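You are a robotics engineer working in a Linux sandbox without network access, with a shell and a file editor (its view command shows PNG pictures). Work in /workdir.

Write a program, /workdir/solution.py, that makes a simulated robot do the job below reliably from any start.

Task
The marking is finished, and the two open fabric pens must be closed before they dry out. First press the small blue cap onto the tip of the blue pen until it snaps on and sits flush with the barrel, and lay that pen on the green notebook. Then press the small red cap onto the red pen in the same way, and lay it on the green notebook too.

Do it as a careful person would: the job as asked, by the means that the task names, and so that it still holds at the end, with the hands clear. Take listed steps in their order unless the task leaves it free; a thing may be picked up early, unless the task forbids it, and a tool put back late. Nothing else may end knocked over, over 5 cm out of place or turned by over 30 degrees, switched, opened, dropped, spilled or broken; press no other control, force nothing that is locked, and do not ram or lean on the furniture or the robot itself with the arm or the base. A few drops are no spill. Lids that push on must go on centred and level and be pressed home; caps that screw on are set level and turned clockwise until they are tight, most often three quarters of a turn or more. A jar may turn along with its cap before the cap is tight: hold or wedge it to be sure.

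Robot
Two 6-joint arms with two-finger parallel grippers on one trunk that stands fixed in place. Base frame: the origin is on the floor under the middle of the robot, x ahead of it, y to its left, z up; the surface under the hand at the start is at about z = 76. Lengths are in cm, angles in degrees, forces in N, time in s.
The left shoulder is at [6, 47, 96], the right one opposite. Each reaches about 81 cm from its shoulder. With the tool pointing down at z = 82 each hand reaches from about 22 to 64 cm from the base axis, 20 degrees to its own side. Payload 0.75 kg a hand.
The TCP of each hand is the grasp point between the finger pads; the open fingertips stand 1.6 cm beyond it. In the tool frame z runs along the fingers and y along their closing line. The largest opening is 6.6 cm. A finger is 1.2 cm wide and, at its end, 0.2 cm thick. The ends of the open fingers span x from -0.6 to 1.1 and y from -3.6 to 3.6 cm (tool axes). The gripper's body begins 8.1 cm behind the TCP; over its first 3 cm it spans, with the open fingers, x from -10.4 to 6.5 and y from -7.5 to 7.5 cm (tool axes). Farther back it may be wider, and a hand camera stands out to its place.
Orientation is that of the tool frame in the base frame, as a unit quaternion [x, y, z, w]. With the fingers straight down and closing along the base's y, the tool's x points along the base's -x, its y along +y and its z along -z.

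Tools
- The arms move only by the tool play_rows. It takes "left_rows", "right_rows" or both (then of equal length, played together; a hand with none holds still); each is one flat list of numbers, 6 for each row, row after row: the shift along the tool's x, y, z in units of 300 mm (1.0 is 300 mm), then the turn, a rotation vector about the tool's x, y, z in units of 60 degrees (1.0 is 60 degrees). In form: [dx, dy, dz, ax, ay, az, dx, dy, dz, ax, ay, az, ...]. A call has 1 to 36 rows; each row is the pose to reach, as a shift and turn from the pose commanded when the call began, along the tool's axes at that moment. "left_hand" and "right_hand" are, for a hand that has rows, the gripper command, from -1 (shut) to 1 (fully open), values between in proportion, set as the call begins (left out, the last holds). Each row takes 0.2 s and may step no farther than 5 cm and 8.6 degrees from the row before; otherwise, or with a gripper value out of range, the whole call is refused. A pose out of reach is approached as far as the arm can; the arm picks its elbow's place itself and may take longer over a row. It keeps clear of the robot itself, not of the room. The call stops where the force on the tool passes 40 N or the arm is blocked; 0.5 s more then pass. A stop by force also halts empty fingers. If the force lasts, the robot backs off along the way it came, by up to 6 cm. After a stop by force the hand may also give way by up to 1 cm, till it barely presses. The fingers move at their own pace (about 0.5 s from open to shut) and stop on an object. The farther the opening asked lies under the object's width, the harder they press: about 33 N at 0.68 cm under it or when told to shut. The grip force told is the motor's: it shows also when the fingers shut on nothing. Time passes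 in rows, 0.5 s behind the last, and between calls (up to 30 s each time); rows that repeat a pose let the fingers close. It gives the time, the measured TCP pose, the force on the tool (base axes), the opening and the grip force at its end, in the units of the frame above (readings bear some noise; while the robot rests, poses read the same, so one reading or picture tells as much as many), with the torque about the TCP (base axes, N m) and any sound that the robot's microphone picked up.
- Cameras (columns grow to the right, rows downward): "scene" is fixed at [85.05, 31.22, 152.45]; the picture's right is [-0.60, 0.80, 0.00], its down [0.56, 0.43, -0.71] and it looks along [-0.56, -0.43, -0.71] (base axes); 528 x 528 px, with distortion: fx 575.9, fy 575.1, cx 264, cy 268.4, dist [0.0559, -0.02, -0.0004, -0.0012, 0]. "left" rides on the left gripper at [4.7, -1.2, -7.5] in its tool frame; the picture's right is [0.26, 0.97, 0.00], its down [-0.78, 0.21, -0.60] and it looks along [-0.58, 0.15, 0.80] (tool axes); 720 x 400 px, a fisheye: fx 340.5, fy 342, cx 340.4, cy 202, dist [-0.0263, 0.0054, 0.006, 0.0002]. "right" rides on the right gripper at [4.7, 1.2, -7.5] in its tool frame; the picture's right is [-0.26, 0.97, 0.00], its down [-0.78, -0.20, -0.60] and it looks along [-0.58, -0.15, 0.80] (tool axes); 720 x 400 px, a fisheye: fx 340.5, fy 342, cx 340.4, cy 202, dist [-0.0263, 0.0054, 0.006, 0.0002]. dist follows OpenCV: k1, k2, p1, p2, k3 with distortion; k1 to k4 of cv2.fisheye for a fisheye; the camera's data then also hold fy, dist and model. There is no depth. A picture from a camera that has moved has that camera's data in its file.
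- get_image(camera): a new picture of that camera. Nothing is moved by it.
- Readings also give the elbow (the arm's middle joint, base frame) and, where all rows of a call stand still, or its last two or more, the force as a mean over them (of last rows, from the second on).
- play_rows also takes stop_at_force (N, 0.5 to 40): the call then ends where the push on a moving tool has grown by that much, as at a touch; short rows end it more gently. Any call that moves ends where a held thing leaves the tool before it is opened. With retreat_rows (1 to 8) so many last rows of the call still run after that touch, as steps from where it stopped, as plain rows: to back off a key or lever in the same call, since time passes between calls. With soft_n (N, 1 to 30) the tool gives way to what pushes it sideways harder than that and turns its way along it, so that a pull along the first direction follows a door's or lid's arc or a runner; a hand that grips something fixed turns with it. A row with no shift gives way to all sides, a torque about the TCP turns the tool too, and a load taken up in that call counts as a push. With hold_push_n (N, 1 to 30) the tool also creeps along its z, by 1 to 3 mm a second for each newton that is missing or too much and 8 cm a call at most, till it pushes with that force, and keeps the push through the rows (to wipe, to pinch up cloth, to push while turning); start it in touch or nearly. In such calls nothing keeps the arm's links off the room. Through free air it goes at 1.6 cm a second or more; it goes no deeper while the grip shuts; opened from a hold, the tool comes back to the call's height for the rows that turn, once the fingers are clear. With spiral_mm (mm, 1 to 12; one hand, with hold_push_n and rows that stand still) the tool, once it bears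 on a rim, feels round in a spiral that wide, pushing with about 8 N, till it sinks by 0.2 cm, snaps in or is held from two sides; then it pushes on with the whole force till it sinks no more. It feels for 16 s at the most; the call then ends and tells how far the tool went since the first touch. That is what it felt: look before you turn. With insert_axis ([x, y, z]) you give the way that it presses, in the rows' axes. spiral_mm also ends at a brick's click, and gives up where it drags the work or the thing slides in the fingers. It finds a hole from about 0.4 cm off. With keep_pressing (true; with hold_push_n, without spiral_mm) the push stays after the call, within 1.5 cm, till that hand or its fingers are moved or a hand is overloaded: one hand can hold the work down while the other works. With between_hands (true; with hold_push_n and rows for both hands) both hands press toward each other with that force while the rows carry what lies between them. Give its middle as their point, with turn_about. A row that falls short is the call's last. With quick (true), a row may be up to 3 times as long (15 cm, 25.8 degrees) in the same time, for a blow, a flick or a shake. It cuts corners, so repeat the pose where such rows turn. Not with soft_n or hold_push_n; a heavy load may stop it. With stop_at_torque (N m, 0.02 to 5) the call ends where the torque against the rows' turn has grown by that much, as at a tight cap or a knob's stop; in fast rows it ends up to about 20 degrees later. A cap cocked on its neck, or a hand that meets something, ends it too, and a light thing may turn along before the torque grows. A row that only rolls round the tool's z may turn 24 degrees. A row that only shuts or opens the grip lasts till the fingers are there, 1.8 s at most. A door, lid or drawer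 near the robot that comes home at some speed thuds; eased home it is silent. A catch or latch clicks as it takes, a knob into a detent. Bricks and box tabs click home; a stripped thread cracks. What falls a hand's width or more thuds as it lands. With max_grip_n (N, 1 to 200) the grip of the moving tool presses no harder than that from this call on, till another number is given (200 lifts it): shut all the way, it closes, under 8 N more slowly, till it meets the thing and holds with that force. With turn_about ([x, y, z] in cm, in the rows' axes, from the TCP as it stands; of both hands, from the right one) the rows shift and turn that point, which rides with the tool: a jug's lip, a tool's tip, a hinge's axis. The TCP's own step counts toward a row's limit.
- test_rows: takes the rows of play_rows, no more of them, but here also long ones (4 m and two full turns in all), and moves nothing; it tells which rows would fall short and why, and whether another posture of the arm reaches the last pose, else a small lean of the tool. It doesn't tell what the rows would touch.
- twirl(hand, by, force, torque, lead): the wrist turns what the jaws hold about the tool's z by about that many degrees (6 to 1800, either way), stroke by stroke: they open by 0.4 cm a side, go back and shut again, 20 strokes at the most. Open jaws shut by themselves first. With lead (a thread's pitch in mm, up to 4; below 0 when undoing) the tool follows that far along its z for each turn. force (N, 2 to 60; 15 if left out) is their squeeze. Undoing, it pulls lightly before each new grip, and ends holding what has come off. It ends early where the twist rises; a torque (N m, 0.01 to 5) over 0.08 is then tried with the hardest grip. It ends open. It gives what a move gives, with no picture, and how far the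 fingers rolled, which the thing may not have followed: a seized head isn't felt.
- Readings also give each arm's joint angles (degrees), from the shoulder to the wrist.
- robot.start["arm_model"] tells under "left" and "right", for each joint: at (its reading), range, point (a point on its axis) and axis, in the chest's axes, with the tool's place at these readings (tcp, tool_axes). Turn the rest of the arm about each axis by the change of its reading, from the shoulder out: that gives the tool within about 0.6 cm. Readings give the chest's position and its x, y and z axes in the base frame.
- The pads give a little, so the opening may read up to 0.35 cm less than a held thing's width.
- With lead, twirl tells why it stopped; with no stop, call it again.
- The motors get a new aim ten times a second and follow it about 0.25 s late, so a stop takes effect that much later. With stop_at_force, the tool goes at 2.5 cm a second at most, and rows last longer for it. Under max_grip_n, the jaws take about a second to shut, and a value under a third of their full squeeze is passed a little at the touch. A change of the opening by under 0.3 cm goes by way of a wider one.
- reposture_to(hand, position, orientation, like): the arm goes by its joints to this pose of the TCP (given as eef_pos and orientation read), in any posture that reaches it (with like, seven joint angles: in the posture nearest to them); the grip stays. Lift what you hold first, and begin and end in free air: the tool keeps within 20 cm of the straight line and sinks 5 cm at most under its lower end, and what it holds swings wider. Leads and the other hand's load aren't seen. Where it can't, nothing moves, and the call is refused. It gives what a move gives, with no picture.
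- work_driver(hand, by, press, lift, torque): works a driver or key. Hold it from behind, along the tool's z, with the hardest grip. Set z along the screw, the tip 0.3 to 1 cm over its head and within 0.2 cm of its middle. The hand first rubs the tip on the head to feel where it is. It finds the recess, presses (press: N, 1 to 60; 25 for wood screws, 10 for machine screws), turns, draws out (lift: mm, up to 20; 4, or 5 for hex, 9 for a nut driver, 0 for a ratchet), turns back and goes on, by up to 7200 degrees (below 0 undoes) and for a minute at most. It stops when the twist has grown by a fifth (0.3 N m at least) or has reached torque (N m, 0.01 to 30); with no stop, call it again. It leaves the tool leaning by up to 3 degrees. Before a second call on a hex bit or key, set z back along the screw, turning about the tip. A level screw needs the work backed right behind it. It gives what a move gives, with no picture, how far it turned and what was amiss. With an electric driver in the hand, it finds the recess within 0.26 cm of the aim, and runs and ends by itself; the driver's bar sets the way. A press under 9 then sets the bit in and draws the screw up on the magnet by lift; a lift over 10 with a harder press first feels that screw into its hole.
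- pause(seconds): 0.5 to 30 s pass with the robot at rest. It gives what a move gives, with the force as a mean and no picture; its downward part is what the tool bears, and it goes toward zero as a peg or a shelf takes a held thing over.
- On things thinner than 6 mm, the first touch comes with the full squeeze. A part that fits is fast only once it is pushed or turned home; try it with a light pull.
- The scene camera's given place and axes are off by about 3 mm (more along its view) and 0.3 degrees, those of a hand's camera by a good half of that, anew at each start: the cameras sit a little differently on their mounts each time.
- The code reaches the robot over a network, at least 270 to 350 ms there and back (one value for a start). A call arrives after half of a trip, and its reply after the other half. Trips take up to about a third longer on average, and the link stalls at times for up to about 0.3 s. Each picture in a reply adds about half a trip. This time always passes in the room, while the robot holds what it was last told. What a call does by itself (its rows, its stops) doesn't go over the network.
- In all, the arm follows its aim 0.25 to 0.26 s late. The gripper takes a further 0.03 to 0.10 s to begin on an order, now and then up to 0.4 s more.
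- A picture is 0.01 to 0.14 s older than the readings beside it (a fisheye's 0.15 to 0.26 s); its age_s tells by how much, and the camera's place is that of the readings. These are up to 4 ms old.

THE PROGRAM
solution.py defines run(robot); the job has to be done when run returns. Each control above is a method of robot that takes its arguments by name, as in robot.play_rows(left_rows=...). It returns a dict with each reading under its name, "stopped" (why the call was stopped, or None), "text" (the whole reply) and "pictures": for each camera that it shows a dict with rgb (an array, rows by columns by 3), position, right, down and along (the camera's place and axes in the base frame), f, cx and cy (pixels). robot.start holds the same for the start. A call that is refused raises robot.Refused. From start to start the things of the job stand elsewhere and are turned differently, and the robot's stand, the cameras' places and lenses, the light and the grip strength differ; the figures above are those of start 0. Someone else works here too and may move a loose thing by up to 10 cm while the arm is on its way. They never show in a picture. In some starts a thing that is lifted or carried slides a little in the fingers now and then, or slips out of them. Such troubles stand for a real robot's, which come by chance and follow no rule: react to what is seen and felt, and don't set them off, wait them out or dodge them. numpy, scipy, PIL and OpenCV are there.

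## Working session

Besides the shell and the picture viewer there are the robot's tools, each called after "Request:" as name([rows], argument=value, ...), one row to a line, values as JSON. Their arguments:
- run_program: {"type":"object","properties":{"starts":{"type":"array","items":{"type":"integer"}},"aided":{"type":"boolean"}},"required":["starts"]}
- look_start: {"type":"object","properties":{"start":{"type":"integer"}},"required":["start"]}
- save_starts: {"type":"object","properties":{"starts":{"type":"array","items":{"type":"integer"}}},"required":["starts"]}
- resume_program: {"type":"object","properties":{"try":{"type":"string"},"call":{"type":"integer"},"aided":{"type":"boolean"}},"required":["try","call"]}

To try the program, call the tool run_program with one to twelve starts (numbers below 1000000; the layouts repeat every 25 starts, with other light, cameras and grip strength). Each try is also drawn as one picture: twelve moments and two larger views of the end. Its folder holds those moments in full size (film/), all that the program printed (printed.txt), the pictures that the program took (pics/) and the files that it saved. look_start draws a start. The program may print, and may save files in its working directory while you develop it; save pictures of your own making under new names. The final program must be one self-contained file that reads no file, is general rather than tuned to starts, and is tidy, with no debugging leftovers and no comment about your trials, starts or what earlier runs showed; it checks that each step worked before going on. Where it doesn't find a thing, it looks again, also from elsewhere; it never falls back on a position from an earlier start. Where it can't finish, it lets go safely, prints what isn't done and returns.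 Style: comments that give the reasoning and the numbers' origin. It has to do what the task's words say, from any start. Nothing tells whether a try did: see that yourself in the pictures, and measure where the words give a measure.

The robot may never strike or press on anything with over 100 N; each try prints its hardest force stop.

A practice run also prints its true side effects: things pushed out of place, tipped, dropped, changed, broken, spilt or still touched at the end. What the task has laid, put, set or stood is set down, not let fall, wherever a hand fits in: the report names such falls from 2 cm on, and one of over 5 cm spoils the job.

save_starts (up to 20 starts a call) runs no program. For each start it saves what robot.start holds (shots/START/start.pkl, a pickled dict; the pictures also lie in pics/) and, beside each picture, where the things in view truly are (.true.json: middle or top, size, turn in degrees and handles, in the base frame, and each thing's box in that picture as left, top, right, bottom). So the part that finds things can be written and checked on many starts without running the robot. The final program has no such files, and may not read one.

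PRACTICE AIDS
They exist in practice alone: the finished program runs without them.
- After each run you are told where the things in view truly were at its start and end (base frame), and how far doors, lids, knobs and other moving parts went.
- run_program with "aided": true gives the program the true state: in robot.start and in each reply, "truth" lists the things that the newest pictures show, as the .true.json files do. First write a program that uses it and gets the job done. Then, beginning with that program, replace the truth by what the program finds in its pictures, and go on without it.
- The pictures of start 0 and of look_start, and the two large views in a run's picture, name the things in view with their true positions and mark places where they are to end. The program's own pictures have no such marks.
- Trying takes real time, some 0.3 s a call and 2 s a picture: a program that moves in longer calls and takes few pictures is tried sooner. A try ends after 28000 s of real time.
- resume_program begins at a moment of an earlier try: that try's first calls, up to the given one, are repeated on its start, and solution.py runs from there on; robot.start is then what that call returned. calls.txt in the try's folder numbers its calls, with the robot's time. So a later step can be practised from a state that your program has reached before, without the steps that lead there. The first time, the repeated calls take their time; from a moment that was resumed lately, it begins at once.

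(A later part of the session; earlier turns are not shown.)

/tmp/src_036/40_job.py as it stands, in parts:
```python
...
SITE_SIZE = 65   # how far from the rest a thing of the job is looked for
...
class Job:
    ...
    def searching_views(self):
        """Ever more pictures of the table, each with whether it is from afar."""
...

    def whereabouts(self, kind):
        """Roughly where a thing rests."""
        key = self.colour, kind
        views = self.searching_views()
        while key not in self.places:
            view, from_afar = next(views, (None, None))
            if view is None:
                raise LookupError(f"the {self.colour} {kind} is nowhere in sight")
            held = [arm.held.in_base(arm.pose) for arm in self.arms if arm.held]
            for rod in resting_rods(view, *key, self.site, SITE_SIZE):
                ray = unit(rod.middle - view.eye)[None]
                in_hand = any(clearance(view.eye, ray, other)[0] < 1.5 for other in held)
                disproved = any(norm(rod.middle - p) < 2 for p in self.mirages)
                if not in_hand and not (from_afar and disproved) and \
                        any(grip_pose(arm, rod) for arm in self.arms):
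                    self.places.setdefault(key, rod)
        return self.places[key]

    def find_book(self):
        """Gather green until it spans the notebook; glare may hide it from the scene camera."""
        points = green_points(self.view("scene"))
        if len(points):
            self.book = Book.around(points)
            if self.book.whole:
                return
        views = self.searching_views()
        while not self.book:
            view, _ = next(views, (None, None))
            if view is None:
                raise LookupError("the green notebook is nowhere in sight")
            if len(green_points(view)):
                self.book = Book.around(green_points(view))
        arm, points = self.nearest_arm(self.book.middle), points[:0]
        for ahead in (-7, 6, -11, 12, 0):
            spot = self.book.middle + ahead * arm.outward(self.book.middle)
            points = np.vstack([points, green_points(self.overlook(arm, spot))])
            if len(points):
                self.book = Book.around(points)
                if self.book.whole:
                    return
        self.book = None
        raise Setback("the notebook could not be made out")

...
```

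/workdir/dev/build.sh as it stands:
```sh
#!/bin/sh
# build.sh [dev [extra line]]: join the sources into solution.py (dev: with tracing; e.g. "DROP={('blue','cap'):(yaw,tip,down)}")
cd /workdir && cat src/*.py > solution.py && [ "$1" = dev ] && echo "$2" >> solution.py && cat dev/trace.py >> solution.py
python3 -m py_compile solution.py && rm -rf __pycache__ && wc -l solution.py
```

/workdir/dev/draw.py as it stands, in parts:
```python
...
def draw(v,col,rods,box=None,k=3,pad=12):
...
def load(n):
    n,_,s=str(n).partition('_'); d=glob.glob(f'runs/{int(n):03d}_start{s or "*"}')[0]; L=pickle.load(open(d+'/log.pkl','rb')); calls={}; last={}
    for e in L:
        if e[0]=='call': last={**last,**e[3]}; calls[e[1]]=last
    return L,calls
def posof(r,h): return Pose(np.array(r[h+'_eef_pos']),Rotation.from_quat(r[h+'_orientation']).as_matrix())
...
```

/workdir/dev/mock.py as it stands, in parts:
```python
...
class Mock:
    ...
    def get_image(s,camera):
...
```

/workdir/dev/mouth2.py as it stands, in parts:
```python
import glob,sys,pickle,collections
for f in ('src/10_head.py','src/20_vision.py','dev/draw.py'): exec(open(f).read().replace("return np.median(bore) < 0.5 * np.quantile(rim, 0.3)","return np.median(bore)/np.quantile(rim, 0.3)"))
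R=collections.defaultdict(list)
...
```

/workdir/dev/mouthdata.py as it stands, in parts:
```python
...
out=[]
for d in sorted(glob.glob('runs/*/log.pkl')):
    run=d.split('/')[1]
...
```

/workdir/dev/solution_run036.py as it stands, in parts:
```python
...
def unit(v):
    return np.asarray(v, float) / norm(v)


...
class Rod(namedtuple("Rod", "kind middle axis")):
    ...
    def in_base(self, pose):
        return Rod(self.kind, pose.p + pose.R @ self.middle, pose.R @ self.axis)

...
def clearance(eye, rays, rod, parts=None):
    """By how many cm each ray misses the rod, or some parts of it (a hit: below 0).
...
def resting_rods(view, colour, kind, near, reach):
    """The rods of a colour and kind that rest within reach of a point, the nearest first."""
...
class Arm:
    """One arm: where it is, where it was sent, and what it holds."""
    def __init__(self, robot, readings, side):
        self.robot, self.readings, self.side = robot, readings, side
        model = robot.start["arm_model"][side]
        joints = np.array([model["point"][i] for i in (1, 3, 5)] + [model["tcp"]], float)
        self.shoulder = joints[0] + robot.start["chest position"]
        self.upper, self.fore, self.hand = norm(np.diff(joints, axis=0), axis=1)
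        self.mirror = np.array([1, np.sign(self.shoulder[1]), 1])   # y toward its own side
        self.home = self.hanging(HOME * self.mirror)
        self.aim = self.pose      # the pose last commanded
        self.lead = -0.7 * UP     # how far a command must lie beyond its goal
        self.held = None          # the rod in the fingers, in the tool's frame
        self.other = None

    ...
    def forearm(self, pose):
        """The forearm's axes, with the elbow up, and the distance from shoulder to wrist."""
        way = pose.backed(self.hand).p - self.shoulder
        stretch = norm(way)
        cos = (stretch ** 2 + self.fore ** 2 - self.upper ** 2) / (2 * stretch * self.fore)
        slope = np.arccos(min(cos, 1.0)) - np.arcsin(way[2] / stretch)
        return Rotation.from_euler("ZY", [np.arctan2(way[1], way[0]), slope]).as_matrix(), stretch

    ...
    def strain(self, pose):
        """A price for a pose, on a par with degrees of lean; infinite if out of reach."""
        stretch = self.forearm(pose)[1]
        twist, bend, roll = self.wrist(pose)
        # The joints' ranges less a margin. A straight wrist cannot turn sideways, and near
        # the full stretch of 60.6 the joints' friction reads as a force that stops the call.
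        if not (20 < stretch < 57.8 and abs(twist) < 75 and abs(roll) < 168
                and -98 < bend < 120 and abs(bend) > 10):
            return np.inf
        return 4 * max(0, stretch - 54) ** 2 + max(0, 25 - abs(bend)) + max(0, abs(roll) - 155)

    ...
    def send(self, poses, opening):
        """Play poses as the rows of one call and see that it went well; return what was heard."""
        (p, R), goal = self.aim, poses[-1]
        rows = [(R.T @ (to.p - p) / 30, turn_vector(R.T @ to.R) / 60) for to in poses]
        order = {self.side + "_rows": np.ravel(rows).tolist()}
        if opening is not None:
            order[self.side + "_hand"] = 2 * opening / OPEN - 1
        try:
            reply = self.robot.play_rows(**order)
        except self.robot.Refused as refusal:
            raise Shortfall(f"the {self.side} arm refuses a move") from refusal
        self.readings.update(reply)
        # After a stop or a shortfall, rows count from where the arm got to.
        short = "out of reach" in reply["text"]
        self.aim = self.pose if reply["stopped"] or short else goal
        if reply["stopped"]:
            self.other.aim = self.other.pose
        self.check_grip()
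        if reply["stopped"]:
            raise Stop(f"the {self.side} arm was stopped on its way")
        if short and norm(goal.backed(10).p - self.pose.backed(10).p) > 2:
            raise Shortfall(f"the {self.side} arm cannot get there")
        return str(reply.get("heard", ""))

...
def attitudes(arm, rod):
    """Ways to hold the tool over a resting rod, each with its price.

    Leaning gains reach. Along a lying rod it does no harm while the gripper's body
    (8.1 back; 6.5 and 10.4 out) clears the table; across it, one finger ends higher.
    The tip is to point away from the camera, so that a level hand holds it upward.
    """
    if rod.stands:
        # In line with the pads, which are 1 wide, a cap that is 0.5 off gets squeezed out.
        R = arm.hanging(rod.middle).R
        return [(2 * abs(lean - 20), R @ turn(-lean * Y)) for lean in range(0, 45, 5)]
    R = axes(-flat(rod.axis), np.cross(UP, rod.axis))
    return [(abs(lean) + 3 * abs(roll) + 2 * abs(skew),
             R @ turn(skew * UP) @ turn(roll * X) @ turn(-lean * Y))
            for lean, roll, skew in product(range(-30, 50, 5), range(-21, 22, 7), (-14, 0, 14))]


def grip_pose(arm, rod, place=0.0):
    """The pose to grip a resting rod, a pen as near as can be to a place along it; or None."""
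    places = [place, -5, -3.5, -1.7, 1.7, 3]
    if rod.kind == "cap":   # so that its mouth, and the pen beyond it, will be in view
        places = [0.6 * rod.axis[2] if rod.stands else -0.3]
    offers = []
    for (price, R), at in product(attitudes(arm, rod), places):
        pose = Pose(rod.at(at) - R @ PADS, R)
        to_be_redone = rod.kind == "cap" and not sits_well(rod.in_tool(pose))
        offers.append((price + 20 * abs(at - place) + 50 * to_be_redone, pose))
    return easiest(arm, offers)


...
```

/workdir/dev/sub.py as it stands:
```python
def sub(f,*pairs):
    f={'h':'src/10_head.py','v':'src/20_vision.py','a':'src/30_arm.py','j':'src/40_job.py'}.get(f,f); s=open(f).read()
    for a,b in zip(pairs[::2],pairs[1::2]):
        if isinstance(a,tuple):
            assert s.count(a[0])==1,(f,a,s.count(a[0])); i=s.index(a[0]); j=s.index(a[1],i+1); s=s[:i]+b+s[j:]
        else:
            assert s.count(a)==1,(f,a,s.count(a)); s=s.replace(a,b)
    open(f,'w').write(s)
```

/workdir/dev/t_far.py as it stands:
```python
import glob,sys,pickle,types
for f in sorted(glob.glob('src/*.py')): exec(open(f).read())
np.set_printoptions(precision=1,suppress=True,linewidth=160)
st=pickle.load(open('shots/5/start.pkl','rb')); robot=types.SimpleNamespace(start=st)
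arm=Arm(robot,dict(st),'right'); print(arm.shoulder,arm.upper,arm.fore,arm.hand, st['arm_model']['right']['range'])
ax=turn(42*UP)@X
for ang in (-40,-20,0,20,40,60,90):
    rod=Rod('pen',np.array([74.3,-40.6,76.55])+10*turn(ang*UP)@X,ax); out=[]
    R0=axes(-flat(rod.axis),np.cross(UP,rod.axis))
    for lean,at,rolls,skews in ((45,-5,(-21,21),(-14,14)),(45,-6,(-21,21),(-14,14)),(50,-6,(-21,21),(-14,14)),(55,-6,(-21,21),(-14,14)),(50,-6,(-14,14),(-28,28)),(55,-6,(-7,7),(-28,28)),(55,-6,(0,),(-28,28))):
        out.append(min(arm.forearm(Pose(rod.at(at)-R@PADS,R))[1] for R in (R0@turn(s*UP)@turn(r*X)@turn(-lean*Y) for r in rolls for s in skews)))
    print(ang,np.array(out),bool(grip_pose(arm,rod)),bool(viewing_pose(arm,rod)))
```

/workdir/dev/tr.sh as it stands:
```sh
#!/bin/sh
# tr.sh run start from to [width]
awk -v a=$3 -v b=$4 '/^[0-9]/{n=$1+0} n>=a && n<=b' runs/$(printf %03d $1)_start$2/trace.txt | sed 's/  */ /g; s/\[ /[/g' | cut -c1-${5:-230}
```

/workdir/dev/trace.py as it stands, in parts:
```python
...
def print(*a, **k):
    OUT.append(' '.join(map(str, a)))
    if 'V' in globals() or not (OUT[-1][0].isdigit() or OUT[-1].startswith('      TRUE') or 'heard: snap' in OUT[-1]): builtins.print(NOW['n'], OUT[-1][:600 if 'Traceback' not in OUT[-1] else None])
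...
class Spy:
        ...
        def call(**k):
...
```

View /tmp/m.png

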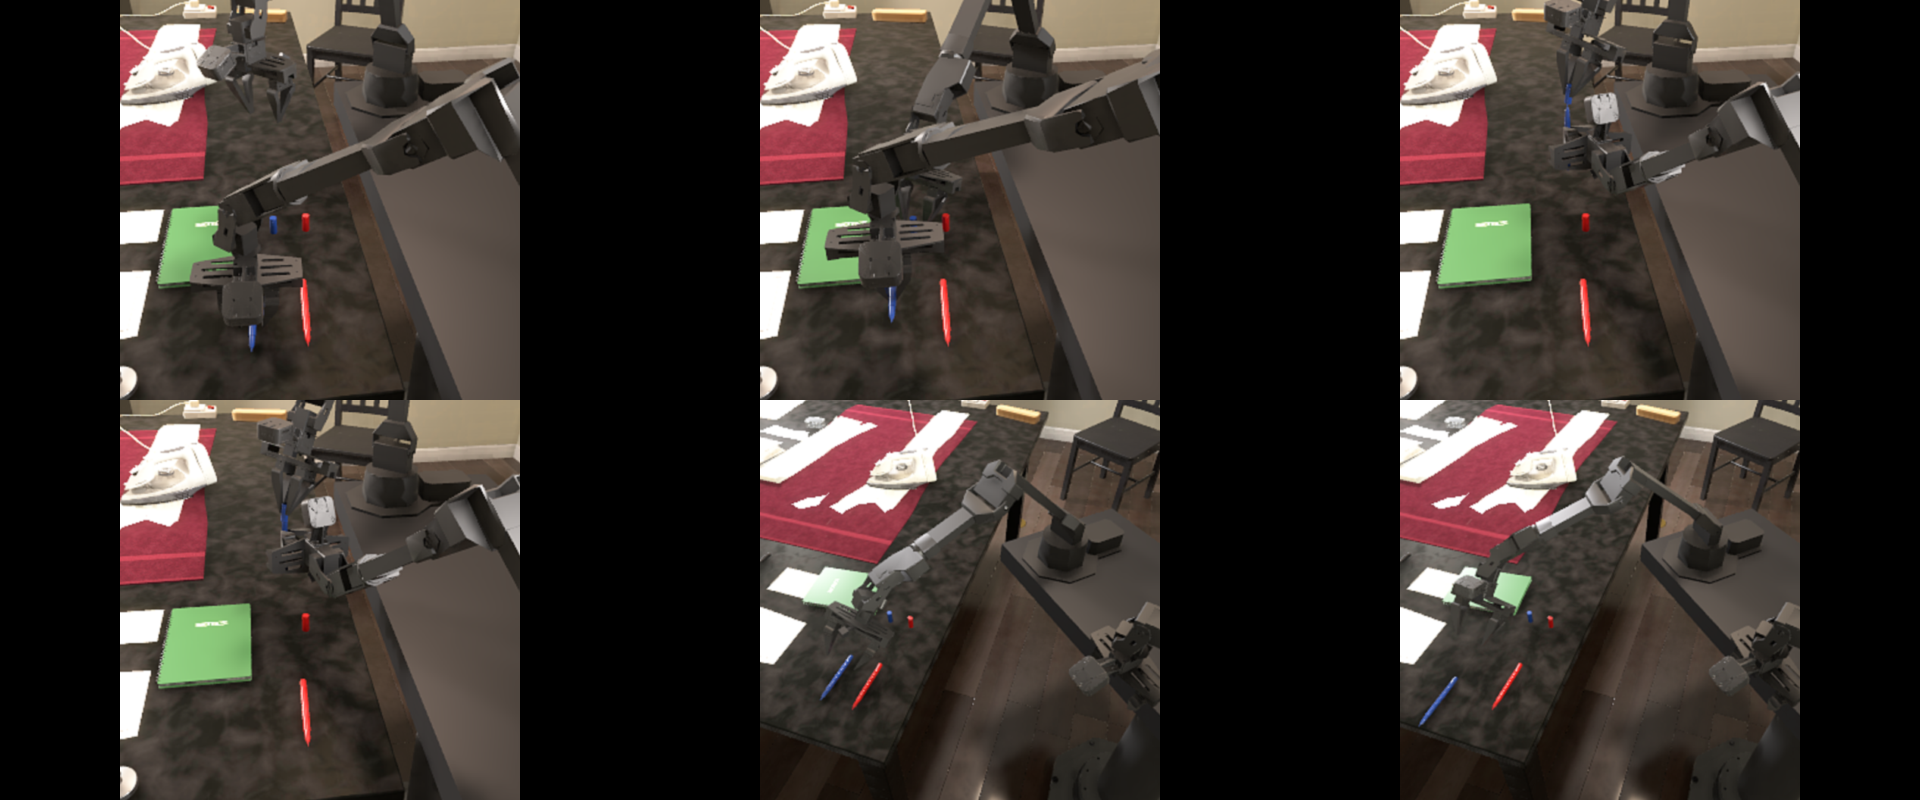

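```bash
cd /workdir && cat > dev/t_stretch.py <<'EOF'
import glob,sys,pickle,types
for f in sorted(glob.glob('src/*.py'))+['dev/draw.py']: exec(open(f).read())
rows=[]
for d in sorted(glob.glob('runs/*/log.pkl')):
    run=d.split('/')[1]
    try: L,C=load(run.replace('start',''))
    except Exception: continue
    if 'arm_model' not in C[0]: continue
    robot=types.SimpleNamespace(start=C[0])
    for side in ('left','right'):
        arm=Arm(robot,dict(C[0]),side)
        for e in L:
            if e[0]=='call' and e[2]=='play_rows':
                r=C[e[1]]; P=posof(r,side); s=arm.forearm(P)[1]
                if s>55.5: rows.append((s,norm(r[side+'_force']),run,e[1],side,bool(r['stopped']),np.degrees(np.arcsin([-P.R[2,0],P.R[2,1]])),P.p[2]))
rows.sort(key=lambda r:r[0])
for lo in np.arange(55.5,61,.5):
    S=[r for r in rows if lo<=r[0]<lo+.5]
    if S: print(lo,len(S),np.quantile([r[1] for r in S],[.5,.9,1]),[r[2:] for r in S if r[5]])
print([ (r[2],r[3],r[6]) for r in rows if r[7]<78 and r[6][0]>40][:10])
EOF
python3 dev/t_stretch.py
```

```text
Traceback (most recent call last):
  File "/workdir/dev/t_stretch.py", line 8, in <module>
    if 'arm_model' not in C[0]: continue
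                          ~^^^
KeyError: 0
```

```bash
cd /workdir && sed -i "s/not in C\[0\]/not in C.get(0,{})/" dev/t_stretch.py && python3 dev/t_stretch.py
```

```text
55.5 200 [ 8.78 22.84 29.31] []
56.0 114 [10.27 25.31 31.29] []
56.5 52 [16.49 22.84 27.84] []
57.0 21 [17.7  22.87 30.53] []
57.5 20 [18.72 24.46 28.3 ] [('013_start5', 53, 'right', True, array([ 41.4 , -12.37]), np.float64(83.24))]
58.0 166 [ 2.85  8.53 14.41] [('013_start5', 53, 'left', True, array([-0.46,  0.8 ]), np.float64(94.32))]
58.5 2 [16.88 27.72 30.43] []
59.0 14 [ 4.17 17.34 30.63] []
59.5 13 [ 4.58 17.18 21.59] []
60.0 10 [18.33 28.14 31.35] []
60.5 22 [ 5.31 17.25 18.68] []
[('019_start5', 10, array([44.51, -6.11])), ('019_start5', 13, array([44.72, -6.1 ])), ('019_start5', 11, array([44.86, -6.2 ])), ('019_start5', 12, array([44.81, -5.9 ])), ('018_start30', 11, array([44.91,  0.38])), ('018_start30', 12, array([45.04,  0.43])), ('013_start5', 65, array([45.57,  0.1 ])), ('018_start30', 10, array([44.6 ,  0.57])), ('013_start5', 66, array([45.93,  0.07])), ('018_start30', 14, array([44.9 ,  0.48]))]
```

```bash
cd /workdir && python3 - <<'EOF'
exec(open('dev/sub.py').read())
sub('a','''        # The joints' ranges less a margin. A straight wrist cannot turn sideways, and near
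        # the full stretch of 60.6 the joints' friction reads as a force that stops the call.
        if not (20 < stretch < 57.8 and''','''        # The joints' ranges less a margin. A straight wrist cannot turn sideways, and near
        # the full stretch of 60.6 the joints' friction reads as a force that may stop the call.
        if not (20 < stretch < 59.5 and''',
'''    Leaning gains reach. Along a lying rod it does no harm while the gripper's body
    (8.1 back; 6.5 and 10.4 out) clears the table; across it, one finger ends higher.
    The tip is to point away from the camera, so that a level hand holds it upward.
''','''    Leaning gains reach. Along a lying rod it does no harm until, beyond 45, the gripper's
    body (8.1 back; 6.5 and 10.4 out) nears the table; across it, one finger ends higher.
    The tip is to point away from the camera, so that a level hand holds it upward.
''',
'''    return [(abs(lean) + 3 * abs(roll) + 2 * abs(skew),''','''    return [(abs(lean) + 4 * max(0, lean - 45) + 3 * abs(roll) + 2 * abs(skew),''',
'range(-30, 50, 5)','range(-30, 55, 5)',
'places = [place, -5, -3.5, -1.7, 1.7, 3]','places = [place, -5.8, -5, -3.5, -1.7, 1.7, 3]')
sub('j',('''    def whereabouts(self, kind):''','''    def find_book'''),'''    def whereabouts(self, kind):
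        """Roughly where a thing rests."""
        def in_reach(rod):
            return rod and any(grip_pose(arm, rod) for arm in self.arms)

        key = self.colour, kind
        if in_reach(self.places.get(key)):
            return self.places[key]
        for view, from_afar in self.searching_views():
            held = [arm.held.in_base(arm.pose) for arm in self.arms if arm.held]
            for rod in resting_rods(view, *key, self.site, SITE_SIZE):
                ray = unit(rod.middle - view.eye)[None]
                in_hand = any(clearance(view.eye, ray, other)[0] < 1.5 for other in held)
                disproved = from_afar and any(norm(rod.middle - p) < 2 for p in self.mirages)
                if not in_hand and not disproved and in_reach(rod):
                    self.places[key] = rod
                    return rod
        raise LookupError(f"no {self.colour} {kind} is in sight and within reach")

''')
EOF
sed -n 285,320p src/40_job.py; cat dev/mock.py; grep -h -m3 -E "sight right pen|grip right pen" runs/0*_start{5,30,55,80,105}/trace.txt | sed 's/  */ /g' | cut -c1-170
```

```text
        arm.grip(rod)
        self.vacated.append(self.places.pop((self.colour, rod.kind)))
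        arm.shift(LIFT)
        if rod.kind != "cap":   # one that was moved at the last moment may be held anywhere
            meant = Hold.of(arm.held).place
            self.regard(arm, [by for by in range(-9, 12, 3) if abs(meant - by) < NIB])

    def hand_over(self, giver, hold):
        """Pass a pen between level hands, as nearly into a hold as the giver leaves room."""
        taker, kind = giver.other, giver.held.kind
        taken = Hold.of(giver.held).place
        places = [min(hold.place, taken - SPACING), max(hold.place, taken + SPACING)]
        on_barrel = [place for place in places if 0.7 - NIB < place < SHOULDER - 0.7]
        place = min(on_barrel or places[:1], key=lambda place: abs(place - hold.place))
        axis = turn(hold.lean * Y) @ -X
        wanted = Rod(kind, PADS - [0, 0, 0.3] - place * axis, axis)
        outward = np.array([arm.outward(HANDOVER)[:2] for arm in (giver, taker)])
        slant = np.linalg.solve(outward, [giver.held.axis[2], axis[2]])
        slant /= max(1, norm(slant) / 0.8)
        rod = Rod(kind, HANDOVER, np.append(slant, np.sqrt(1 - slant @ slant)))

        def onto(arm, held, rod):
            return pose_for(held, rod, np.cross(rod.axis, arm.outward(HANDOVER)))

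        self.put_back(taker)
        self.make_way(taker, HANDOVER)
        giver.travel(onto(giver, giver.held, rod))
        rod, _ = self.regard(giver)
        try:
            rod = self.close_in(taker, rod, lambda rod: onto(taker, wanted, rod))
            goal = onto(taker, wanted, rod)
            taker.settle(goal, back=-goal.R[:, 2], tolerance=0.3)
            taker.grip(rod)
        except Setback:
            taker.shift(-6 * taker.aim.R[:, 2])
            raise
"""Kinematic mock for logic tests: python3 dev/mock.py start [trouble seed]"""
import glob,sys
for f in sorted(glob.glob('src/*.py')): exec(open(f).read())
import pickle,json,os
V=os.environ.get('V')
if V: exec(open('dev/trace.py').read())
np.set_printoptions(precision=2,suppress=True,linewidth=200)
class Mock:
    class Refused(Exception): pass
    def __init__(s,n,seed=None):
        s.start=st=pickle.load(open(f'shots/{n}/start.pkl','rb')); T=json.load(open(f'shots/{n}/pics/000_scene.true.json'))['things']
        s.rng=None if seed is None else np.random.default_rng(seed)
        s.cmd={h:Pose(np.array(st[h+'_eef_pos']),Rotation.from_quat(st[h+'_orientation']).as_matrix()) for h in('left','right')}; s.pose=dict(s.cmd)
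        s.mount={h:(s.pose[h].R.T@(View(st['pictures'][h]).eye-s.pose[h].p),s.pose[h].R.T@View(st['pictures'][h]).R) for h in s.cmd}
        s.w={h:6.6 for h in s.cmd}; s.held={h:None for h in s.cmd}; s.o={}; s.t=0; s.pics=0; s.calls=0
        for c in('blue','red'):
            t=[t for t in T if c in t['name']][0]; a=np.radians(t['yaw']+90); s.o[c,'pen']=Rod('pen',np.array(t['centre']),np.array([np.cos(a),np.sin(a),0]))
        for c,t in zip(('red','blue'),sorted([t for t in T if 'cap' in t['name']],key=lambda t:t['centre'][0])): s.o[c,'cap']=Rod('cap',np.array(t['centre']),UP)
        t=[t for t in T if t['name']=='notebook'][0]; s.book=Book(np.array(t['centre']),turn((t['yaw']+90)*UP),BOOK_SIZE,0); s.rays={}; s.n=n
        if s.rng: s.events={int(k):s.rng.choice(['drop','move','slide']) for k in s.rng.integers(2,170,3)}
        else: s.events={}
    def ground(s,p): return BOOK_TOP if s.book.margins(p[None])[0]>0 else TABLE
    def drop(s,k,far):
        r=s.o[k]; m=r.middle.copy(); ax=r.axis
        if far: m[:2]+=s.rng.normal(size=2)*4; ax=turn(s.rng.uniform(0,360)*UP)@X
        stands=r.kind=='cap' and ax[2]>.9
        m[2]=s.ground(m)+(1.7 if stands else .55)
        if not far and r.middle[2]-m[2]>1: print('FELL',k,r.middle[2]-m[2])
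        s.o[k]=Rod(r.kind,m,UP if stands else unit(flat(ax)))
    def play_rows(s,**k):
        h='left' if 'left_rows' in k else 'right'; o='left' if h=='right' else 'right'; rows=np.reshape(k[h+'_rows'],(-1,6)); p,R=prev=s.cmd[h]; rep={'stopped':None,'text':'t:'}; s.calls+=1
        assert 1<=len(rows)<=36
        arm=Arm(s,s.start,h)
        for r in rows:
            c=Pose(p+R@r[:3]*30,R@turn(r[3:]*60))
            if np.linalg.norm(c.p-prev.p)>5 or np.linalg.norm(turn_vector(prev.R.T@c.R))>8.6: raise RuntimeError(('step',c.p-prev.p,turn_vector(prev.R.T@c.R)))
            w=arm.wrist(c); st=arm.forearm(c)[1]
            if st>59 or st<17 or not -105<w[1]<126 or abs(w[2])>175 and abs(w[1])>4 or np.abs(w-arm.wrist(prev)).max()>30 and abs(w[1])>4 and abs(arm.wrist(prev)[1])>4: print('KIN',s.calls,h,c.p,w,arm.wrist(prev),st)
            prev=c
        s.cmd[h]=c; s.t+=.2*len(rows)+.85
        low=min((c.p+c.R@[x,y,1.6])[2] for x in(-.4,.9) for y in(-.7,.7)); s.pose[h]=c=c.shifted(UP*max(0,s.ground(c.p)-low))
        if s.held[h]:
            key,r=s.held[h]; s.o[key]=r.in_base(c)
            pen=s.o.get((key[0],'pen'))
            if key[1]=='cap':
                d=s.o[key].at(-CAP_HALF)-pen.at(SHOULDER); e=s.o[key].at(CAP_HALF)-pen.at(NIB)
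                if s.o[key].axis@pen.axis<-.9:
                    if np.linalg.norm(across(e,pen.axis))<.6 and -4<e@pen.axis<0: s.pose[h]=c=c.shifted(-(e@pen.axis)*pen.axis); s.o[key]=r.in_base(c)
                elif np.linalg.norm(across(d,pen.axis))<.35 and -1<d@pen.axis<0:
                    rep['heard']='snap'; del s.o[key]; s.o[key[0],'pen']=pen._replace(kind='capped pen'); s.held[h]=None; s.held[o]=(s.held[o][0],s.held[o][1]._replace(kind='capped pen'))
        if h+'_hand' in k:
            w=3.3*(k[h+'_hand']+1); s.w[h]=w
            if w<.5:
                for key,r in s.o.items():
                    t=r.in_tool(c); sp=np.linspace(*t.spine()[[0,-1]],80)
                    if np.any((abs(sp[:,0]-.25)<.6)&(abs(sp[:,1])<1.4)&(sp[:,2]<1.55)&(sp[:,2]>-1)): s.held[h]=key,Rod(r.kind,across(t.middle,Y),unit(across(t.axis,Y))); s.w[h]=.9
            elif s.held[h]:
                key=s.held[h][0]; s.held[h]=None
                if not(s.held[o] and s.held[o][0]==key): s.drop(key,False)
        e=s.events.pop(s.calls,None)
        if e in('drop','slide'):
            if s.held[h] and len(rows)>3 and h+'_hand' not in k and not (s.n==5 and e=='drop'):
                print('EVENT',e,s.calls,h,s.held[h][0],end=' ')
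                key=s.held[h][0]
                if e=='drop': s.drop(key,True); s.held[h]=None; s.w[h]=0; rep['stopped']='left the hand'
                else: r=s.held[h][1]; s.held[h]=key,(r._replace(middle=r.middle-.5*r.axis) if r.kind=='cap' else Rod(r.kind,PADS+turn(-21*Y)@(r.middle-PADS),turn(-21*Y)@r.axis))
                print(s.o[key].middle,s.o[key].axis)
            else: s.events[s.calls+1]=e
        elif e=='move':
            d=turn(s.rng.uniform(0,360)*UP)@X*s.rng.uniform(3,10); free=[k for k,r in s.o.items() if r.middle[2]<78 and r.kind!='capped pen' and all(not x or x[0]!=k for x in s.held.values())]; i=s.rng.integers(len(free)+1)
            if i<len(free):
                if s.book.margins(s.o[free[i]].spine()+d).max()<-1: s.o[free[i]]=s.o[free[i]].changed(np.r_[d,0,0,0]); print('EVENT move',s.calls,free[i],d)
            elif not any(r.kind=='capped pen' and r.middle[2]<79 for r in s.o.values()) and d[0]>0: s.book=s.book._replace(middle=s.book.middle+d); print('EVENT book',s.calls,d)
        for a in s.cmd: rep.update({a+'_eef_pos':list(s.pose[a].p),a+'_orientation':Rotation.from_matrix(s.pose[a].R).as_quat(),a+'_grip_width':s.w[a]})
        rep['t']=s.t; return rep
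    def get_image(s,camera):
        pic=dict(s.start['pictures'][camera]); s.pics+=1; s.t+=.5
        if camera!='scene':
            P=s.pose[camera]; e,R=s.mount[camera]; pic['position']=P.p+P.R@e; pic['right'],pic['down'],pic['along']=(P.R@R).T
        v=View(pic); H,W=v.rgb.shape[:2]
        if camera not in s.rays: yy,xx=np.mgrid[:H,:W]; s.rays[camera]=v.rays(np.c_[xx.ravel(),yy.ravel()])@v.R
        rays=s.rays[camera]@v.R.T; im=np.full((H*W,3),90,np.uint8)
        im[(rays[:,2]<0)&(s.book.margins(v.eye+rays*((BOOK_TOP-v.eye[2])/rays[:,2:]))>0)]=(110,200,110)
        for (c,_),r in sorted(s.o.items(),key=lambda kv:-np.linalg.norm(kv[1].middle-v.eye)):
            d=r.spine()-v.eye; n=np.linalg.norm(d,axis=1); i=np.flatnonzero((rays@(d/n[:,None]).T>np.cos(1.1/n)).any(1))
            if len(i): im[i[clearance(v.eye,rays[i],r)<0]]=(40,70,170) if c=='blue' else (220,50,50)
            if len(i) and r.kind=='cap' and (v.eye-r.at(-1.7))@r.axis<0: im[i[clearance(v.eye,rays[i],r,[MOUTH])<-.03]]=10
        pic['rgb']=im.reshape(H,W,3); return {'pictures':{camera:pic},'text':'taken','stopped':None}
if __name__=='__main__':
  for a in sys.argv[1:]:
    m=Mock(*map(int,a.split(':'))); print('=====',a); run(m)
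    ok=len(m.o)==2 and all(m.book.margins(r.spine()).min()>0 and r.middle[2]<78.2 for r in m.o.values())
    print('OK' if ok else 'FAILED',f't {m.t:.0f} calls {m.calls} pics {m.pics}',[round(float(m.book.margins(r.spine()).min()),1) for r in m.o.values()])
12 18s grip right pen[ 74.05 -40.68 76.33][ 0.74 0.68 -0.01] -> None held pen[-0.52 0. 2.45][-0.7 0. 0.71] w0.89
139 254s grip right pen[37.8 1.44 94.8 ][0.52 0.5 0.69] -> None held pen[-1.04 0. 1.51][-0.82 0. 0.57] w0.88
21 34s grip right pen[ 81.98 -44.01 76.74][ 0.82 0.57 -0.05] RAISED Setback('the right hand missed the pen')
35 56s grip right pen[ 82.34 -45.01 76.34][ 0.83 0.53 -0.16] -> None held pen[-2.54 0. 4.96][-0.6 0. 0.8] w0.88
50 79s grip right pen[ 82.03 -46.2 76.83][ 0.88 0.48 -0.05] -> None held pen[-3.09 0. 4.58][-0.68 0. 0.74] w0.9
14 24s grip right pen[ 74.48 -40.59 76.24][ 0.75 0.67 -0.02] -> None held pen[-0.22 0. 2.39][-0.69 0. 0.72] w0.92
141 240s grip right pen[ 68.88 -34.74 76.2 ][0.74 0.67 0.01] -> None held pen[-0.85 0. 2.31][-0.87 0. 0.5 ] w0.89
13 22s grip right pen[ 74.41 -40.65 76.25][ 0.74 0.67 -0.01] -> None held pen[-0.26 0. 2.43][-0.7 0. 0.72] w0.91
144 248s grip right pen[ 68.9 -34.69 76.24][ 0.74 0.67 -0. ] -> None held pen[-0.9 0. 2.29][-0.86 0. 0.5 ] w0.89
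14 24s grip right pen[ 74.51 -40.58 76.24][ 0.75 0.66 -0.02] -> None held pen[-0.21 0. 2.32][-0.69 0. 0.73] w0.9
144 268s grip right pen[38.92 2.35 95.49][0.53 0.43 0.73] -> None held pen[-1.24 0. 1.71][-0.82 0. 0.57] w0.9
180 326s grip right pen[ 74.18 -40.86 76.32][ 0.97 0.25 -0.01] -> None held pen[-0.58 0. 2.2 ][-0.82 0. 0.58] w0.89
14 25s grip right pen[ 74.35 -40.47 76.3 ][0.74 0.68 0.01] -> None held pen[-0.3 0. 2.28][-0.71 0. 0.7 ] w0.89
34 56s grip right pen[ 74.73 -43.49 76.4 ][ 0.94 0.34 -0. ] -> None held pen[-0.52 0. 2.22][-0.77 0. 0.64] w0.91
213 359s grip right pen[ 68.58 -40.31 76.22][ 0.75 0.67 -0. ] -> None held pen[-0.97 0. 2.18][-0.9 0. 0.43] w0.89
14 24s grip right pen[ 74.35 -40.46 76.35][0.74 0.67 0.01] -> None held pen[-0.4 0. 2.34][-0.71 0. 0.7 ] w0.9
136 240s grip right pen[ 68.94 -34.7 76.25][0.74 0.67 0. ] -> None held pen[-0.72 0. 2.18][-0.86 0. 0.5 ] w0.89
14 24s grip right pen[ 73.78 -40.44 76.38][ 0.74 0.67 -0. ] -> None held pen[-0.53 0. 2.35][-0.71 0. 0.71] w0.91
142 251s grip right pen[ 68.37 -34.69 76.44][0.74 0.67 0. ] -> None held pen[-0.76 0. 1.82][-0.91 0. 0.42] w0.89
15 24s grip right pen[ 74.13 -40.64 76.25][ 0.74 0.67 -0. ] -> None held pen[-0.38 0. 2.43][-0.7 0. 0.71] w0.9
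131 224s grip right pen[ 68.6 -34.97 76.27][0.74 0.67 0.01] -> None held pen[-0.88 0. 2.25][-0.87 0. 0.49] w0.9
14 24s grip right pen[ 73.94 -40.62 76.51][ 0.74 0.67 -0. ] -> None held pen[-0.59 0. 2.3 ][-0.71 0. 0.7 ] w0.91
137 245s grip right pen[ 68.57 -34.86 76.35][0.74 0.67 0.01] -> None held pen[-0.84 0. 2.12][-0.87 0. 0.49] w0.91grep: runs/0*_start80/trace.txt: No such file or directory
```

```bash
cd /workdir && cat > dev/resume.sh <<'EOS'
#!/bin/sh
# dev build whose run() can begin at a resumed moment with both hands empty
cd /workdir && python3 - <<'EOF'
import pickle
m=pickle.load(open('shots/5/start.pkl','rb'))['arm_model']
open('/tmp/extra.py','w').write(f'''
_plain = run
def run(robot):
    robot.start = {{"arm_model": {m!r}, **robot.start, **robot.get_image(camera="scene")}}
    _plain(robot)
''')
EOF
dev/build.sh dev "$(cat /tmp/extra.py)"
EOS
chmod +x dev/resume.sh; python3 dev/t_far.py; dev/resume.sh
```

```text
[  6. -47.  96.] 30.58236419899547 29.995241289244532 19.98062561583095 [[-175.0, 175.0], [-104.0, 70.0], [0.0, 0.0], [2.0, 178.0], [-175.0, 175.0], [-105.0, 126.0], [-175.0, 175.0]]
-40 [57.4 56.8 56.1 55.7 55.9 55.6 56.2] True True
-20 [58.9 58.2 57.6 57.1 57.5 57.1 57.5] True True
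0 [59.5 58.8 58.  57.4 58.1 57.6 57.9] True True
20 [59.1 58.3 57.5 56.9 57.7 57.  57.3] True True
40 [57.6 56.8 56.  55.3 56.4 55.6 55.8] True True
60 [55.4 54.5 53.6 52.9 54.1 53.3 53.4] True True
90 [50.8 49.9 49.  48.3 49.6 48.6 48.7] True True
1490 solution.py
```

Request:
resume_program(try="036_start130", call=5, aided=true)

```text
start 130: the program ran to its end; ended at 611 s after 349 calls; force stops 0; side effects: none; picture: runs/037_start130/film.png
truly, at the start (base frame, cm): blue fabric pen middle [74.3, -40.6, 76.5], turned -48.0 degrees; notebook middle [63.6, -68.2, 76.7], turned -128.0 degrees; red fabric pen middle [68.6, -35.0, 76.5], turned -48.0 degrees; pen cap middle [52.3, -48.1, 77.7], turned -135.0 degrees; pen cap middle [56.6, -52.3, 77.7], turned -135.0 degrees
truly, at the end (base frame, cm): blue fabric pen middle [61.3, -69.6, 77.9], turned 32.0 degrees; notebook middle [63.6, -68.2, 76.7], turned -128.0 degrees; red fabric pen middle [64.3, -66.0, 77.9], turned -144.0 degrees
59    !! 59 ["right hand out of reach, approached as far as the arm can: row 13 (row 13: the arm can't take that pose from this posture; short by 1.1 cm and 4.0 degrees)"]
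138    !! 138 ["left hand out of reach, approached as far as the arm can: row 9 (row 9: the arm can't take that pose from this posture; short by 0.8 cm and 3.0 degrees)"]
190 Trying again: the left hand missed the pen.
208 Trying again: the left hand missed the pen.
347 Both pens are capped and lie on the notebook.
```

```bash
cd /workdir && dev/tr.sh 37 130 1 30 210 | cut -c1-210; echo ...; dev/tr.sh 37 130 160 275 230 | cut -c1-230
```

```text
1 0s resting_rods view0 blue pen [37. 0. 96.] 65 -> [pen[83.18 -38.23 76.48][-0.75 -0.66 -0.01]] 
1 0s resting_rods view0 blue cap [83.18 -38.23 76.48] 65 -> [cap[56.55 -51.87 77.63][-0. 0.02 1. ]] 
1 0s resting_rods view0 red pen [56.55 -51.87 77.63] 65 -> [pen[68.59 -34.74 76.43][0.73 0.68 0.03]] 
1 0s resting_rods view0 red cap [56.55 -51.87 77.63] 65 -> [cap[52.3 -47.75 77.65][0.01 0.02 1. ]] 
2 0s find_book -> None [62.96 -68.22 76.85] [20.93 15.13]
3 0s resting_rods view3 blue pen [56.55 -51.87 77.63] 65 -> [pen[83.14 -38.26 76.47][-0.75 -0.66 -0.02]] 
6 24s resting_rods view6 blue pen [56.55 -51.87 77.63] 65 -> [pen[83.15 -38.27 76.47][-0.75 -0.66 -0.02]] 
8 27s overlook right [27.84 -20.96 96. ] -> view8 
8 27s resting_rods view8 blue pen [56.55 -51.87 77.63] 65 -> [] 
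10 30s overlook right [36.2 -11.01 96. ] -> view10 
10 30s resting_rods view10 blue pen [56.55 -51.87 77.63] 65 -> [] 
12 32s overlook right [45.84 0.48 96. ] -> view12 
12 32s resting_rods view12 blue pen [56.55 -51.87 77.63] 65 -> [] 
14 35s overlook right [14.79 -14.17 96. ] -> view14 
14 35s resting_rods view14 blue pen [56.55 -51.87 77.63] 65 -> [] 
16 38s overlook right [18.15 -1.61 96. ] -> view16 
16 38s resting_rods view16 blue pen [56.55 -51.87 77.63] 65 -> [] 
18 40s overlook right [22.04 12.88 96. ] -> view18 
18 40s resting_rods view18 blue pen [56.55 -51.87 77.63] 65 -> [] 
20 44s overlook right [37.94 -35.38 96. ] -> view20 
20 44s resting_rods view20 blue pen [56.55 -51.87 77.63] 65 -> [pen[83.24 -39.3 76.53][0.77 0.63 -0.03]] 
22 49s resting_rods view22 blue pen [83.24 -39.3 76.53] 14 -> [pen[83.41 -38.35 76.57][0.76 0.65 -0.04]] 
23 53s settle right P[78.51 -42.14 80.1 ]z[0.7 0.27 -0.66]x[-0.37 -0.65 -0.66] -> None tips 78.87 at [78.63 -42.11 81.07] lead [-0.12 -0.03 -1.67]
24 53s sight right pen[83.41 -38.35 76.57][0.76 0.65 -0.04] 0.60 0.30 -> [pen[83.54 -38.25 76.6 ][0.78 0.63 -0.02], True, [70.81 -46.3 82.43]] a0.99 f0.86
25 56s settle right P[78.54 -41.91 79.57]z[0.71 0.25 -0.66]x[-0.39 -0.64 -0.66] -> None tips 77.21 at [78.65 -41.8 79.41] lead [-0.22 -0.14 -1.51]
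...
160 287s sight right pen[68.79 -35.12 76.23][0.75 0.66 -0.02] 0.60 0.30 -> [pen[68.7 -34.93 76.17][0.74 0.67 0. ], True, [60.6 -40.79 84.56]] a1.00 f1.00
161 290s settle right P[67.33 -36.17 79.11]z[0.37 0.33 -0.87]x[-0.64 -0.58 -0.5 ] -> None tips 77.46 at [67.42 -36.17 79.27] lead [-0.17 -0.52 -1.11]
167 298s lower right -> None tips 75.99 at [67.59 -36.18 77.79] lead [-0.17 -0.52 -1.11]
168 300s grip right pen[68.7 -34.93 76.17][0.74 0.67 0. ] -> None held pen[-0.6 0. 2.26][-0.86 0. 0.52] w0.87
 TRUE [('red fab', [67.9, -35.4, 81.8], -51.0, 92)]
170 302s held_match view170 pen[-0.6 0. 2.26][-0.86 0. 0.52] -> [pen[-0.58 -0.26 2.31][-0.85 -0. 0.53] a1.00 f0.91 c54.2, False] gain -6.8
 TRUE [('red fab', [67.9, -35.3, 81.9], -50.0, 92)]
171 302s held_match view171 pen[-0.6 0. 2.26][-0.86 0. 0.52] -> [pen[-0.62 -0.27 2.28][-0.85 -0. 0.53] a1.00 f0.91 c58.1, False] gain 0.8
 TRUE [('red fab', [37.4, -0.8, 97.3], 15.0, 34)]
174 310s held_match view174 pen[-0.6 0. 2.26][-0.86 0. 0.52] -> [pen[-0.6 -0.21 2.36][-0.86 0. 0.51] a1.00 f0.88 c91.1, False] gain 1.2
 TRUE [('red fab', [37.4, -0.7, 97.4], 15.0, 34)]
177 317s sight left pen[37.59 -0.18 96.99][0.45 0.3 0.84] 2.50 1.00 -> [pen[35.05 -3.21 97.55][0.45 0.31 0.84], True, [26.68 10.55 95.17]] a0.99 f0.99
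 TRUE [('red fab', [37.4, -0.6, 97.4], 15.0, 34)]
179 319s sight left pen[35.05 -3.21 97.55][0.45 0.31 0.84] 2.50 1.00 -> [pen[35.69 -3.57 97.86][0.42 0.33 0.84], True, [24.01 7.65 95.43]] a1.00 f0.85
181 322s sight left pen[35.69 -3.57 97.86][0.42 0.33 0.84] 0.60 0.80 -> [pen[35.97 -3.55 97.94][0.42 0.32 0.85], True, [23.07 6.05 96.21]] a0.99 f0.84
 TRUE [('red fab', [37.4, -0.6, 97.4], 16.0, 33)]
183 324s sight left pen[35.69 -3.57 97.86][0.42 0.33 0.84] 0.60 0.80 -> [pen[35.82 -3.6 97.93][0.42 0.34 0.84], True, [25.9 7.35 94.98]] a1.00 f0.85
 TRUE [('red fab', [37.4, -0.6, 97.3], 16.0, 33)]
185 326s sight left pen[35.53 -3.19 97.93][0.46 0.28 0.84] 0.50 0.04 -> [pen[36.03 -2.86 97.87][0.45 0.27 0.85], True, [27.56 4.95 96.46]] a1.00 f0.82
187 332s settle left P[36.81 -1.69 99.95]z[0.54 -0.84 -0.02]x[-0.45 -0.27 -0.85] -> None tips 98.40 at [36.78 -1.58 99.97] lead [-0.06 -0.21 -1.59]
189 335s grip left pen[36.03 -2.86 97.87][0.45 0.27 0.85] RAISED Setback('the left hand missed the pen')
190 337s hand_over right [1.90, 0] RAISED Setback('the left hand missed the pen')
Trying again: the left hand missed the pen.
 TRUE [('red fab', [37.3, -0.5, 97.3], 16.0, 34)]
191 337s held_match view191 pen[-0.6 0. 2.26][-0.86 0. 0.52] -> [pen[-0.61 -0.24 2.37][-0.86 0. 0.52] a1.00 f0.88 c92.1, False] gain 1.2
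 TRUE [('red fab', [37.4, -0.5, 97.2], 17.0, 34)]
194 344s held_match view194 pen[-0.6 0. 2.26][-0.86 0. 0.52] -> [pen[-0.61 -0.25 2.35][-0.86 0. 0.51] a1.00 f0.87 c91.5, False] gain 1.3
196 349s sight left pen[37.54 0.06 96.93][0.45 0.3 0.84] 2.50 1.00 -> [pen[34.92 -3.03 97.35][0.44 0.32 0.84], True, [26.58 10.96 95.12]] a0.99 f0.98
198 352s sight left pen[34.92 -3.03 97.35][0.44 0.32 0.84] 2.50 1.00 -> [pen[35.48 -3.37 97.53][0.44 0.32 0.84], True, [24.05 7.78 95.3 ]] a1.00 f0.85
200 354s sight left pen[35.48 -3.37 97.53][0.44 0.32 0.84] 0.60 0.80 -> [pen[35.92 -3.49 97.74][0.41 0.33 0.85], True, [23.01 6.51 95.59]] a1.00 f0.87
202 356s sight left pen[35.48 -3.37 97.53][0.44 0.32 0.84] 0.60 0.80 -> [pen[35.71 -3.5 97.75][0.43 0.33 0.84], True, [26.08 7.96 94.74]] a1.00 f0.86
204 359s sight left pen[35.41 -3. 97.77][0.47 0.27 0.84] 0.50 0.04 -> [pen[35.9 -2.68 97.62][0.47 0.26 0.84], True, [27.57 5.11 96.44]] a1.00 f0.83
205 362s settle left P[36.72 -1.53 99.7 ]z[0.53 -0.84 -0.03]x[-0.47 -0.26 -0.84] -> None tips 98.05 at [36.64 -1.62 99.64] lead [0.02 -0.12 -1.54]
207 366s grip left pen[35.9 -2.68 97.62][0.47 0.26 0.84] RAISED Setback('the left hand missed the pen')
208 367s hand_over right [1.90, 0] RAISED Setback('the left hand missed the pen')
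Trying again: the left hand missed the pen.
210 374s settle right P[67.61 -36.31 80.73]z[0.36 0.36 -0.86]x[-0.61 -0.61 -0.52] -> None tips 78.91 at [67.65 -36.3 80.7 ] lead [-0.21 -0.53 -1.08]
220 388s lower right 75.00 -> None tips 75.97 at [67.78 -36.28 77.76] lead [-0.21 -0.53 -1.08]
222 391s set_down right -> None 
 TRUE [('red fab', [68.9, -35.2, 76.5], -45.0, 90)]
225 394s resting_rods view225 red pen [68.98 -35.06 76.16] 14 -> [pen[69.02 -35.32 76.33][0.72 0.7 -0.03]] 
226 398s settle right P[67.7 -36.61 79.83]z[0.36 0.35 -0.87]x[-0.62 -0.6 -0.5 ] -> None tips 77.70 at [67.45 -36.48 79.51] lead [0.04 -0.65 -0.76]
227 398s sight right pen[69.02 -35.32 76.33][0.72 0.7 -0.03] 0.60 0.30 -> [pen[68.88 -35.22 76.19][0.71 0.71 0. ], True, [60.97 -41.09 83.62]] a1.00 f0.98
228 401s settle right P[67.57 -36.53 79.14]z[0.35 0.35 -0.87]x[-0.61 -0.61 -0.5 ] -> None tips 77.40 at [67.62 -36.57 79.21] lead [-0.01 -0.61 -0.83]
234 409s lower right -> None tips 75.96 at [68.03 -36.6 77.76] lead [-0.01 -0.61 -0.83]
235 410s grip right pen[68.88 -35.22 76.19][0.71 0.71 0. ] -> None held pen[-0.56 0. 2.18][-0.86 0. 0.51] w0.87
 TRUE [('red fab', [68.5, -35.6, 81.9], -44.0, 92)]
237 412s held_match view237 pen[-0.56 0. 2.18][-0.86 0. 0.51] -> [pen[-0.49 -0.22 2.25][-0.85 -0. 0.53] a1.00 f0.91 c69.1, False] gain -5.0
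 TRUE [('red fab', [68.5, -35.6, 82.0], -44.0, 92)]
238 412s held_match view238 pen[-0.56 0. 2.18][-0.86 0. 0.51] -> [pen[-0.54 -0.25 2.2 ][-0.85 -0. 0.52] a1.00 f0.92 c77.7, False] gain 0.1
 TRUE [('red fab', [37.5, -0.5, 97.3], -46.0, 33)]
241 424s held_match view241 pen[-0.56 0. 2.18][-0.86 0. 0.51] -> [pen[-0.45 -0.18 2.31][-0.86 -0. 0.51] a1.00 f0.87 c72.9, False] gain 0.0
 TRUE [('red fab', [37.5, -0.4, 97.3], -46.0, 33)]
243 429s sight left pen[37.41 -0.07 96.78][0.46 0.3 0.83] 2.50 1.00 -> [pen[34.98 -2.74 97.49][0.46 0.27 0.85], True, [26.58 10.86 95.31]] a0.99 f0.99
245 432s sight left pen[34.98 -2.74 97.49][0.46 0.27 0.85] 2.50 1.00 -> [pen[35.75 -3.23 97.8 ][0.43 0.3 0.85], True, [24.24 8.6 95.47]] a1.00 f0.89
 TRUE [('red fab', [37.4, -0.3, 97.3], -46.0, 33)]
247 434s sight left pen[35.75 -3.23 97.8 ][0.43 0.3 0.85] 0.60 0.80 -> [pen[36.1 -3.26 97.94][0.4 0.31 0.86], True, [23.4 6.78 96.67]] a1.00 f0.89
249 437s sight left pen[35.75 -3.23 97.8 ][0.43 0.3 0.85] 0.60 0.80 -> [pen[35.83 -3.33 97.88][0.42 0.32 0.85], True, [26.19 8.23 95.3 ]] a1.00 f0.92
251 439s sight left pen[35.43 -2.7 97.91][0.47 0.25 0.85] 0.50 0.04 -> [pen[35.88 -2.41 97.75][0.46 0.25 0.85], True, [27.44 5.61 96.95]] a1.00 f0.86
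252 442s settle left P[36.73 -1.28 99.91]z[0.53 -0.85 -0.04]x[-0.46 -0.25 -0.85] -> None tips 98.36 at [36.8 -1.25 99.96] lead [-0.05 -0.16 -1.58]
253 444s grip left pen[35.88 -2.41 97.75][0.46 0.25 0.85] -> None held pen[2.58 0. 0.45][-1. 0. 0.02] w0.61
257 454s hand_over right [1.90, 0] -> None 
258 454s held_match view258 pen[2.58 0. 0.45][-1. 0. 0.02] -> [pen[2.49 0.16 0.43][-1. -0. 0.] a0.98 f0.95 c66.4, False] gain 0.4
260 458s resting_rods view260 red cap [52.3 -47.75 77.65] 14 -> [cap[52.17 -48.08 77.73][-0.02 0.01 1. ]] 
261 461s settle right P[52.18 -48.07 81.8 ]z[0.34 -0.01 -0.94]x[-0.94 0.02 -0.34] -> None tips 80.05 at [52.38 -47.91 81.87] lead [-0.21 -0.77 -0.9 ]
262 461s sight right cap[52.17 -48.08 77.73][-0.02 0.01 1. ] 0.60 0.30 -> [cap[52.28 -48.09 77.68][-0.05 0.02 1. ], True, [45.33 -46.57 87.34]] a1.00 f0.99
263 464s settle right P[52.27 -48.08 79.25]z[0.34 -0.01 -0.94]x[-0.94 0.02 -0.34] -> None tips 77.17 at [52.19 -48.15 79. ] lead [-0.14 -0.7 -0.65]
264 466s grip right cap[52.28 -48.09 77.68][-0.05 0.02 1. ] -> None held cap[0.4 0. 1.24][-0.3 0. -0.95] w1.16
 TRUE [('red fab', [31.2, 11.8, 98.8], 21.0, 89), ('pen cap', [34.3, -18.1, 103.7], -87.0, 3)]
268 476s held_match view268 cap[0.4 0. 1.24][-0.3 0. -0.95] -> [cap[0.36 -0.15 1.23][-0.29 0. -0.96] a1.00 f0.82 c19.5, False] gain 0.1
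 TRUE [('red fab', [36.7, -16.1, 90.2], -54.0, 2), ('pen cap', [34.3, -18.0, 103.8], -87.0, 2)]
270 482s held_match view270 pen[2.58 0. 0.45][-1. 0. 0.02] -> [pen[2.53 0.17 0.5 ][-1. 0. -0.] a0.92 f0.92 c115.0, False] gain 0.6
272 487s settle right P[34.21 -18.37 103.51]z[0.22 0.21 -0.95]x[-0.67 -0.68 -0.31] -> None tips 101.87 at [34.15 -18.24 103.65] lead [-0.09 -0.08 -1.22]
 TRUE [('red fab', [36.7, -16.2, 90.3], -54.0, 2), ('pen cap', [34.2, -18.2, 102.4], -87.0, 1)]
274 487s paired_match 1.40 -> [1.6 0.95 -0.75 -0.03 -0.07 -0. ] a0.00 f0.00 a0.89 f0.61 OFF [-1.5 -1.2 -0.13] gap 4.00 ang [1.34 -0.31 0.07]
275 492s settle right P[36.3 -16.92 102.77]z[0.23 0.21 -0.95]x[-0.68 -0.67 -0.31] -> None tips 101.12 at [36.44 -16.82 102.9 ] lead [-0.23 -0.18 -1.36]
 TRUE [('pen cap', [36.5, -16.8, 101.6], -88.0, 1)]
```

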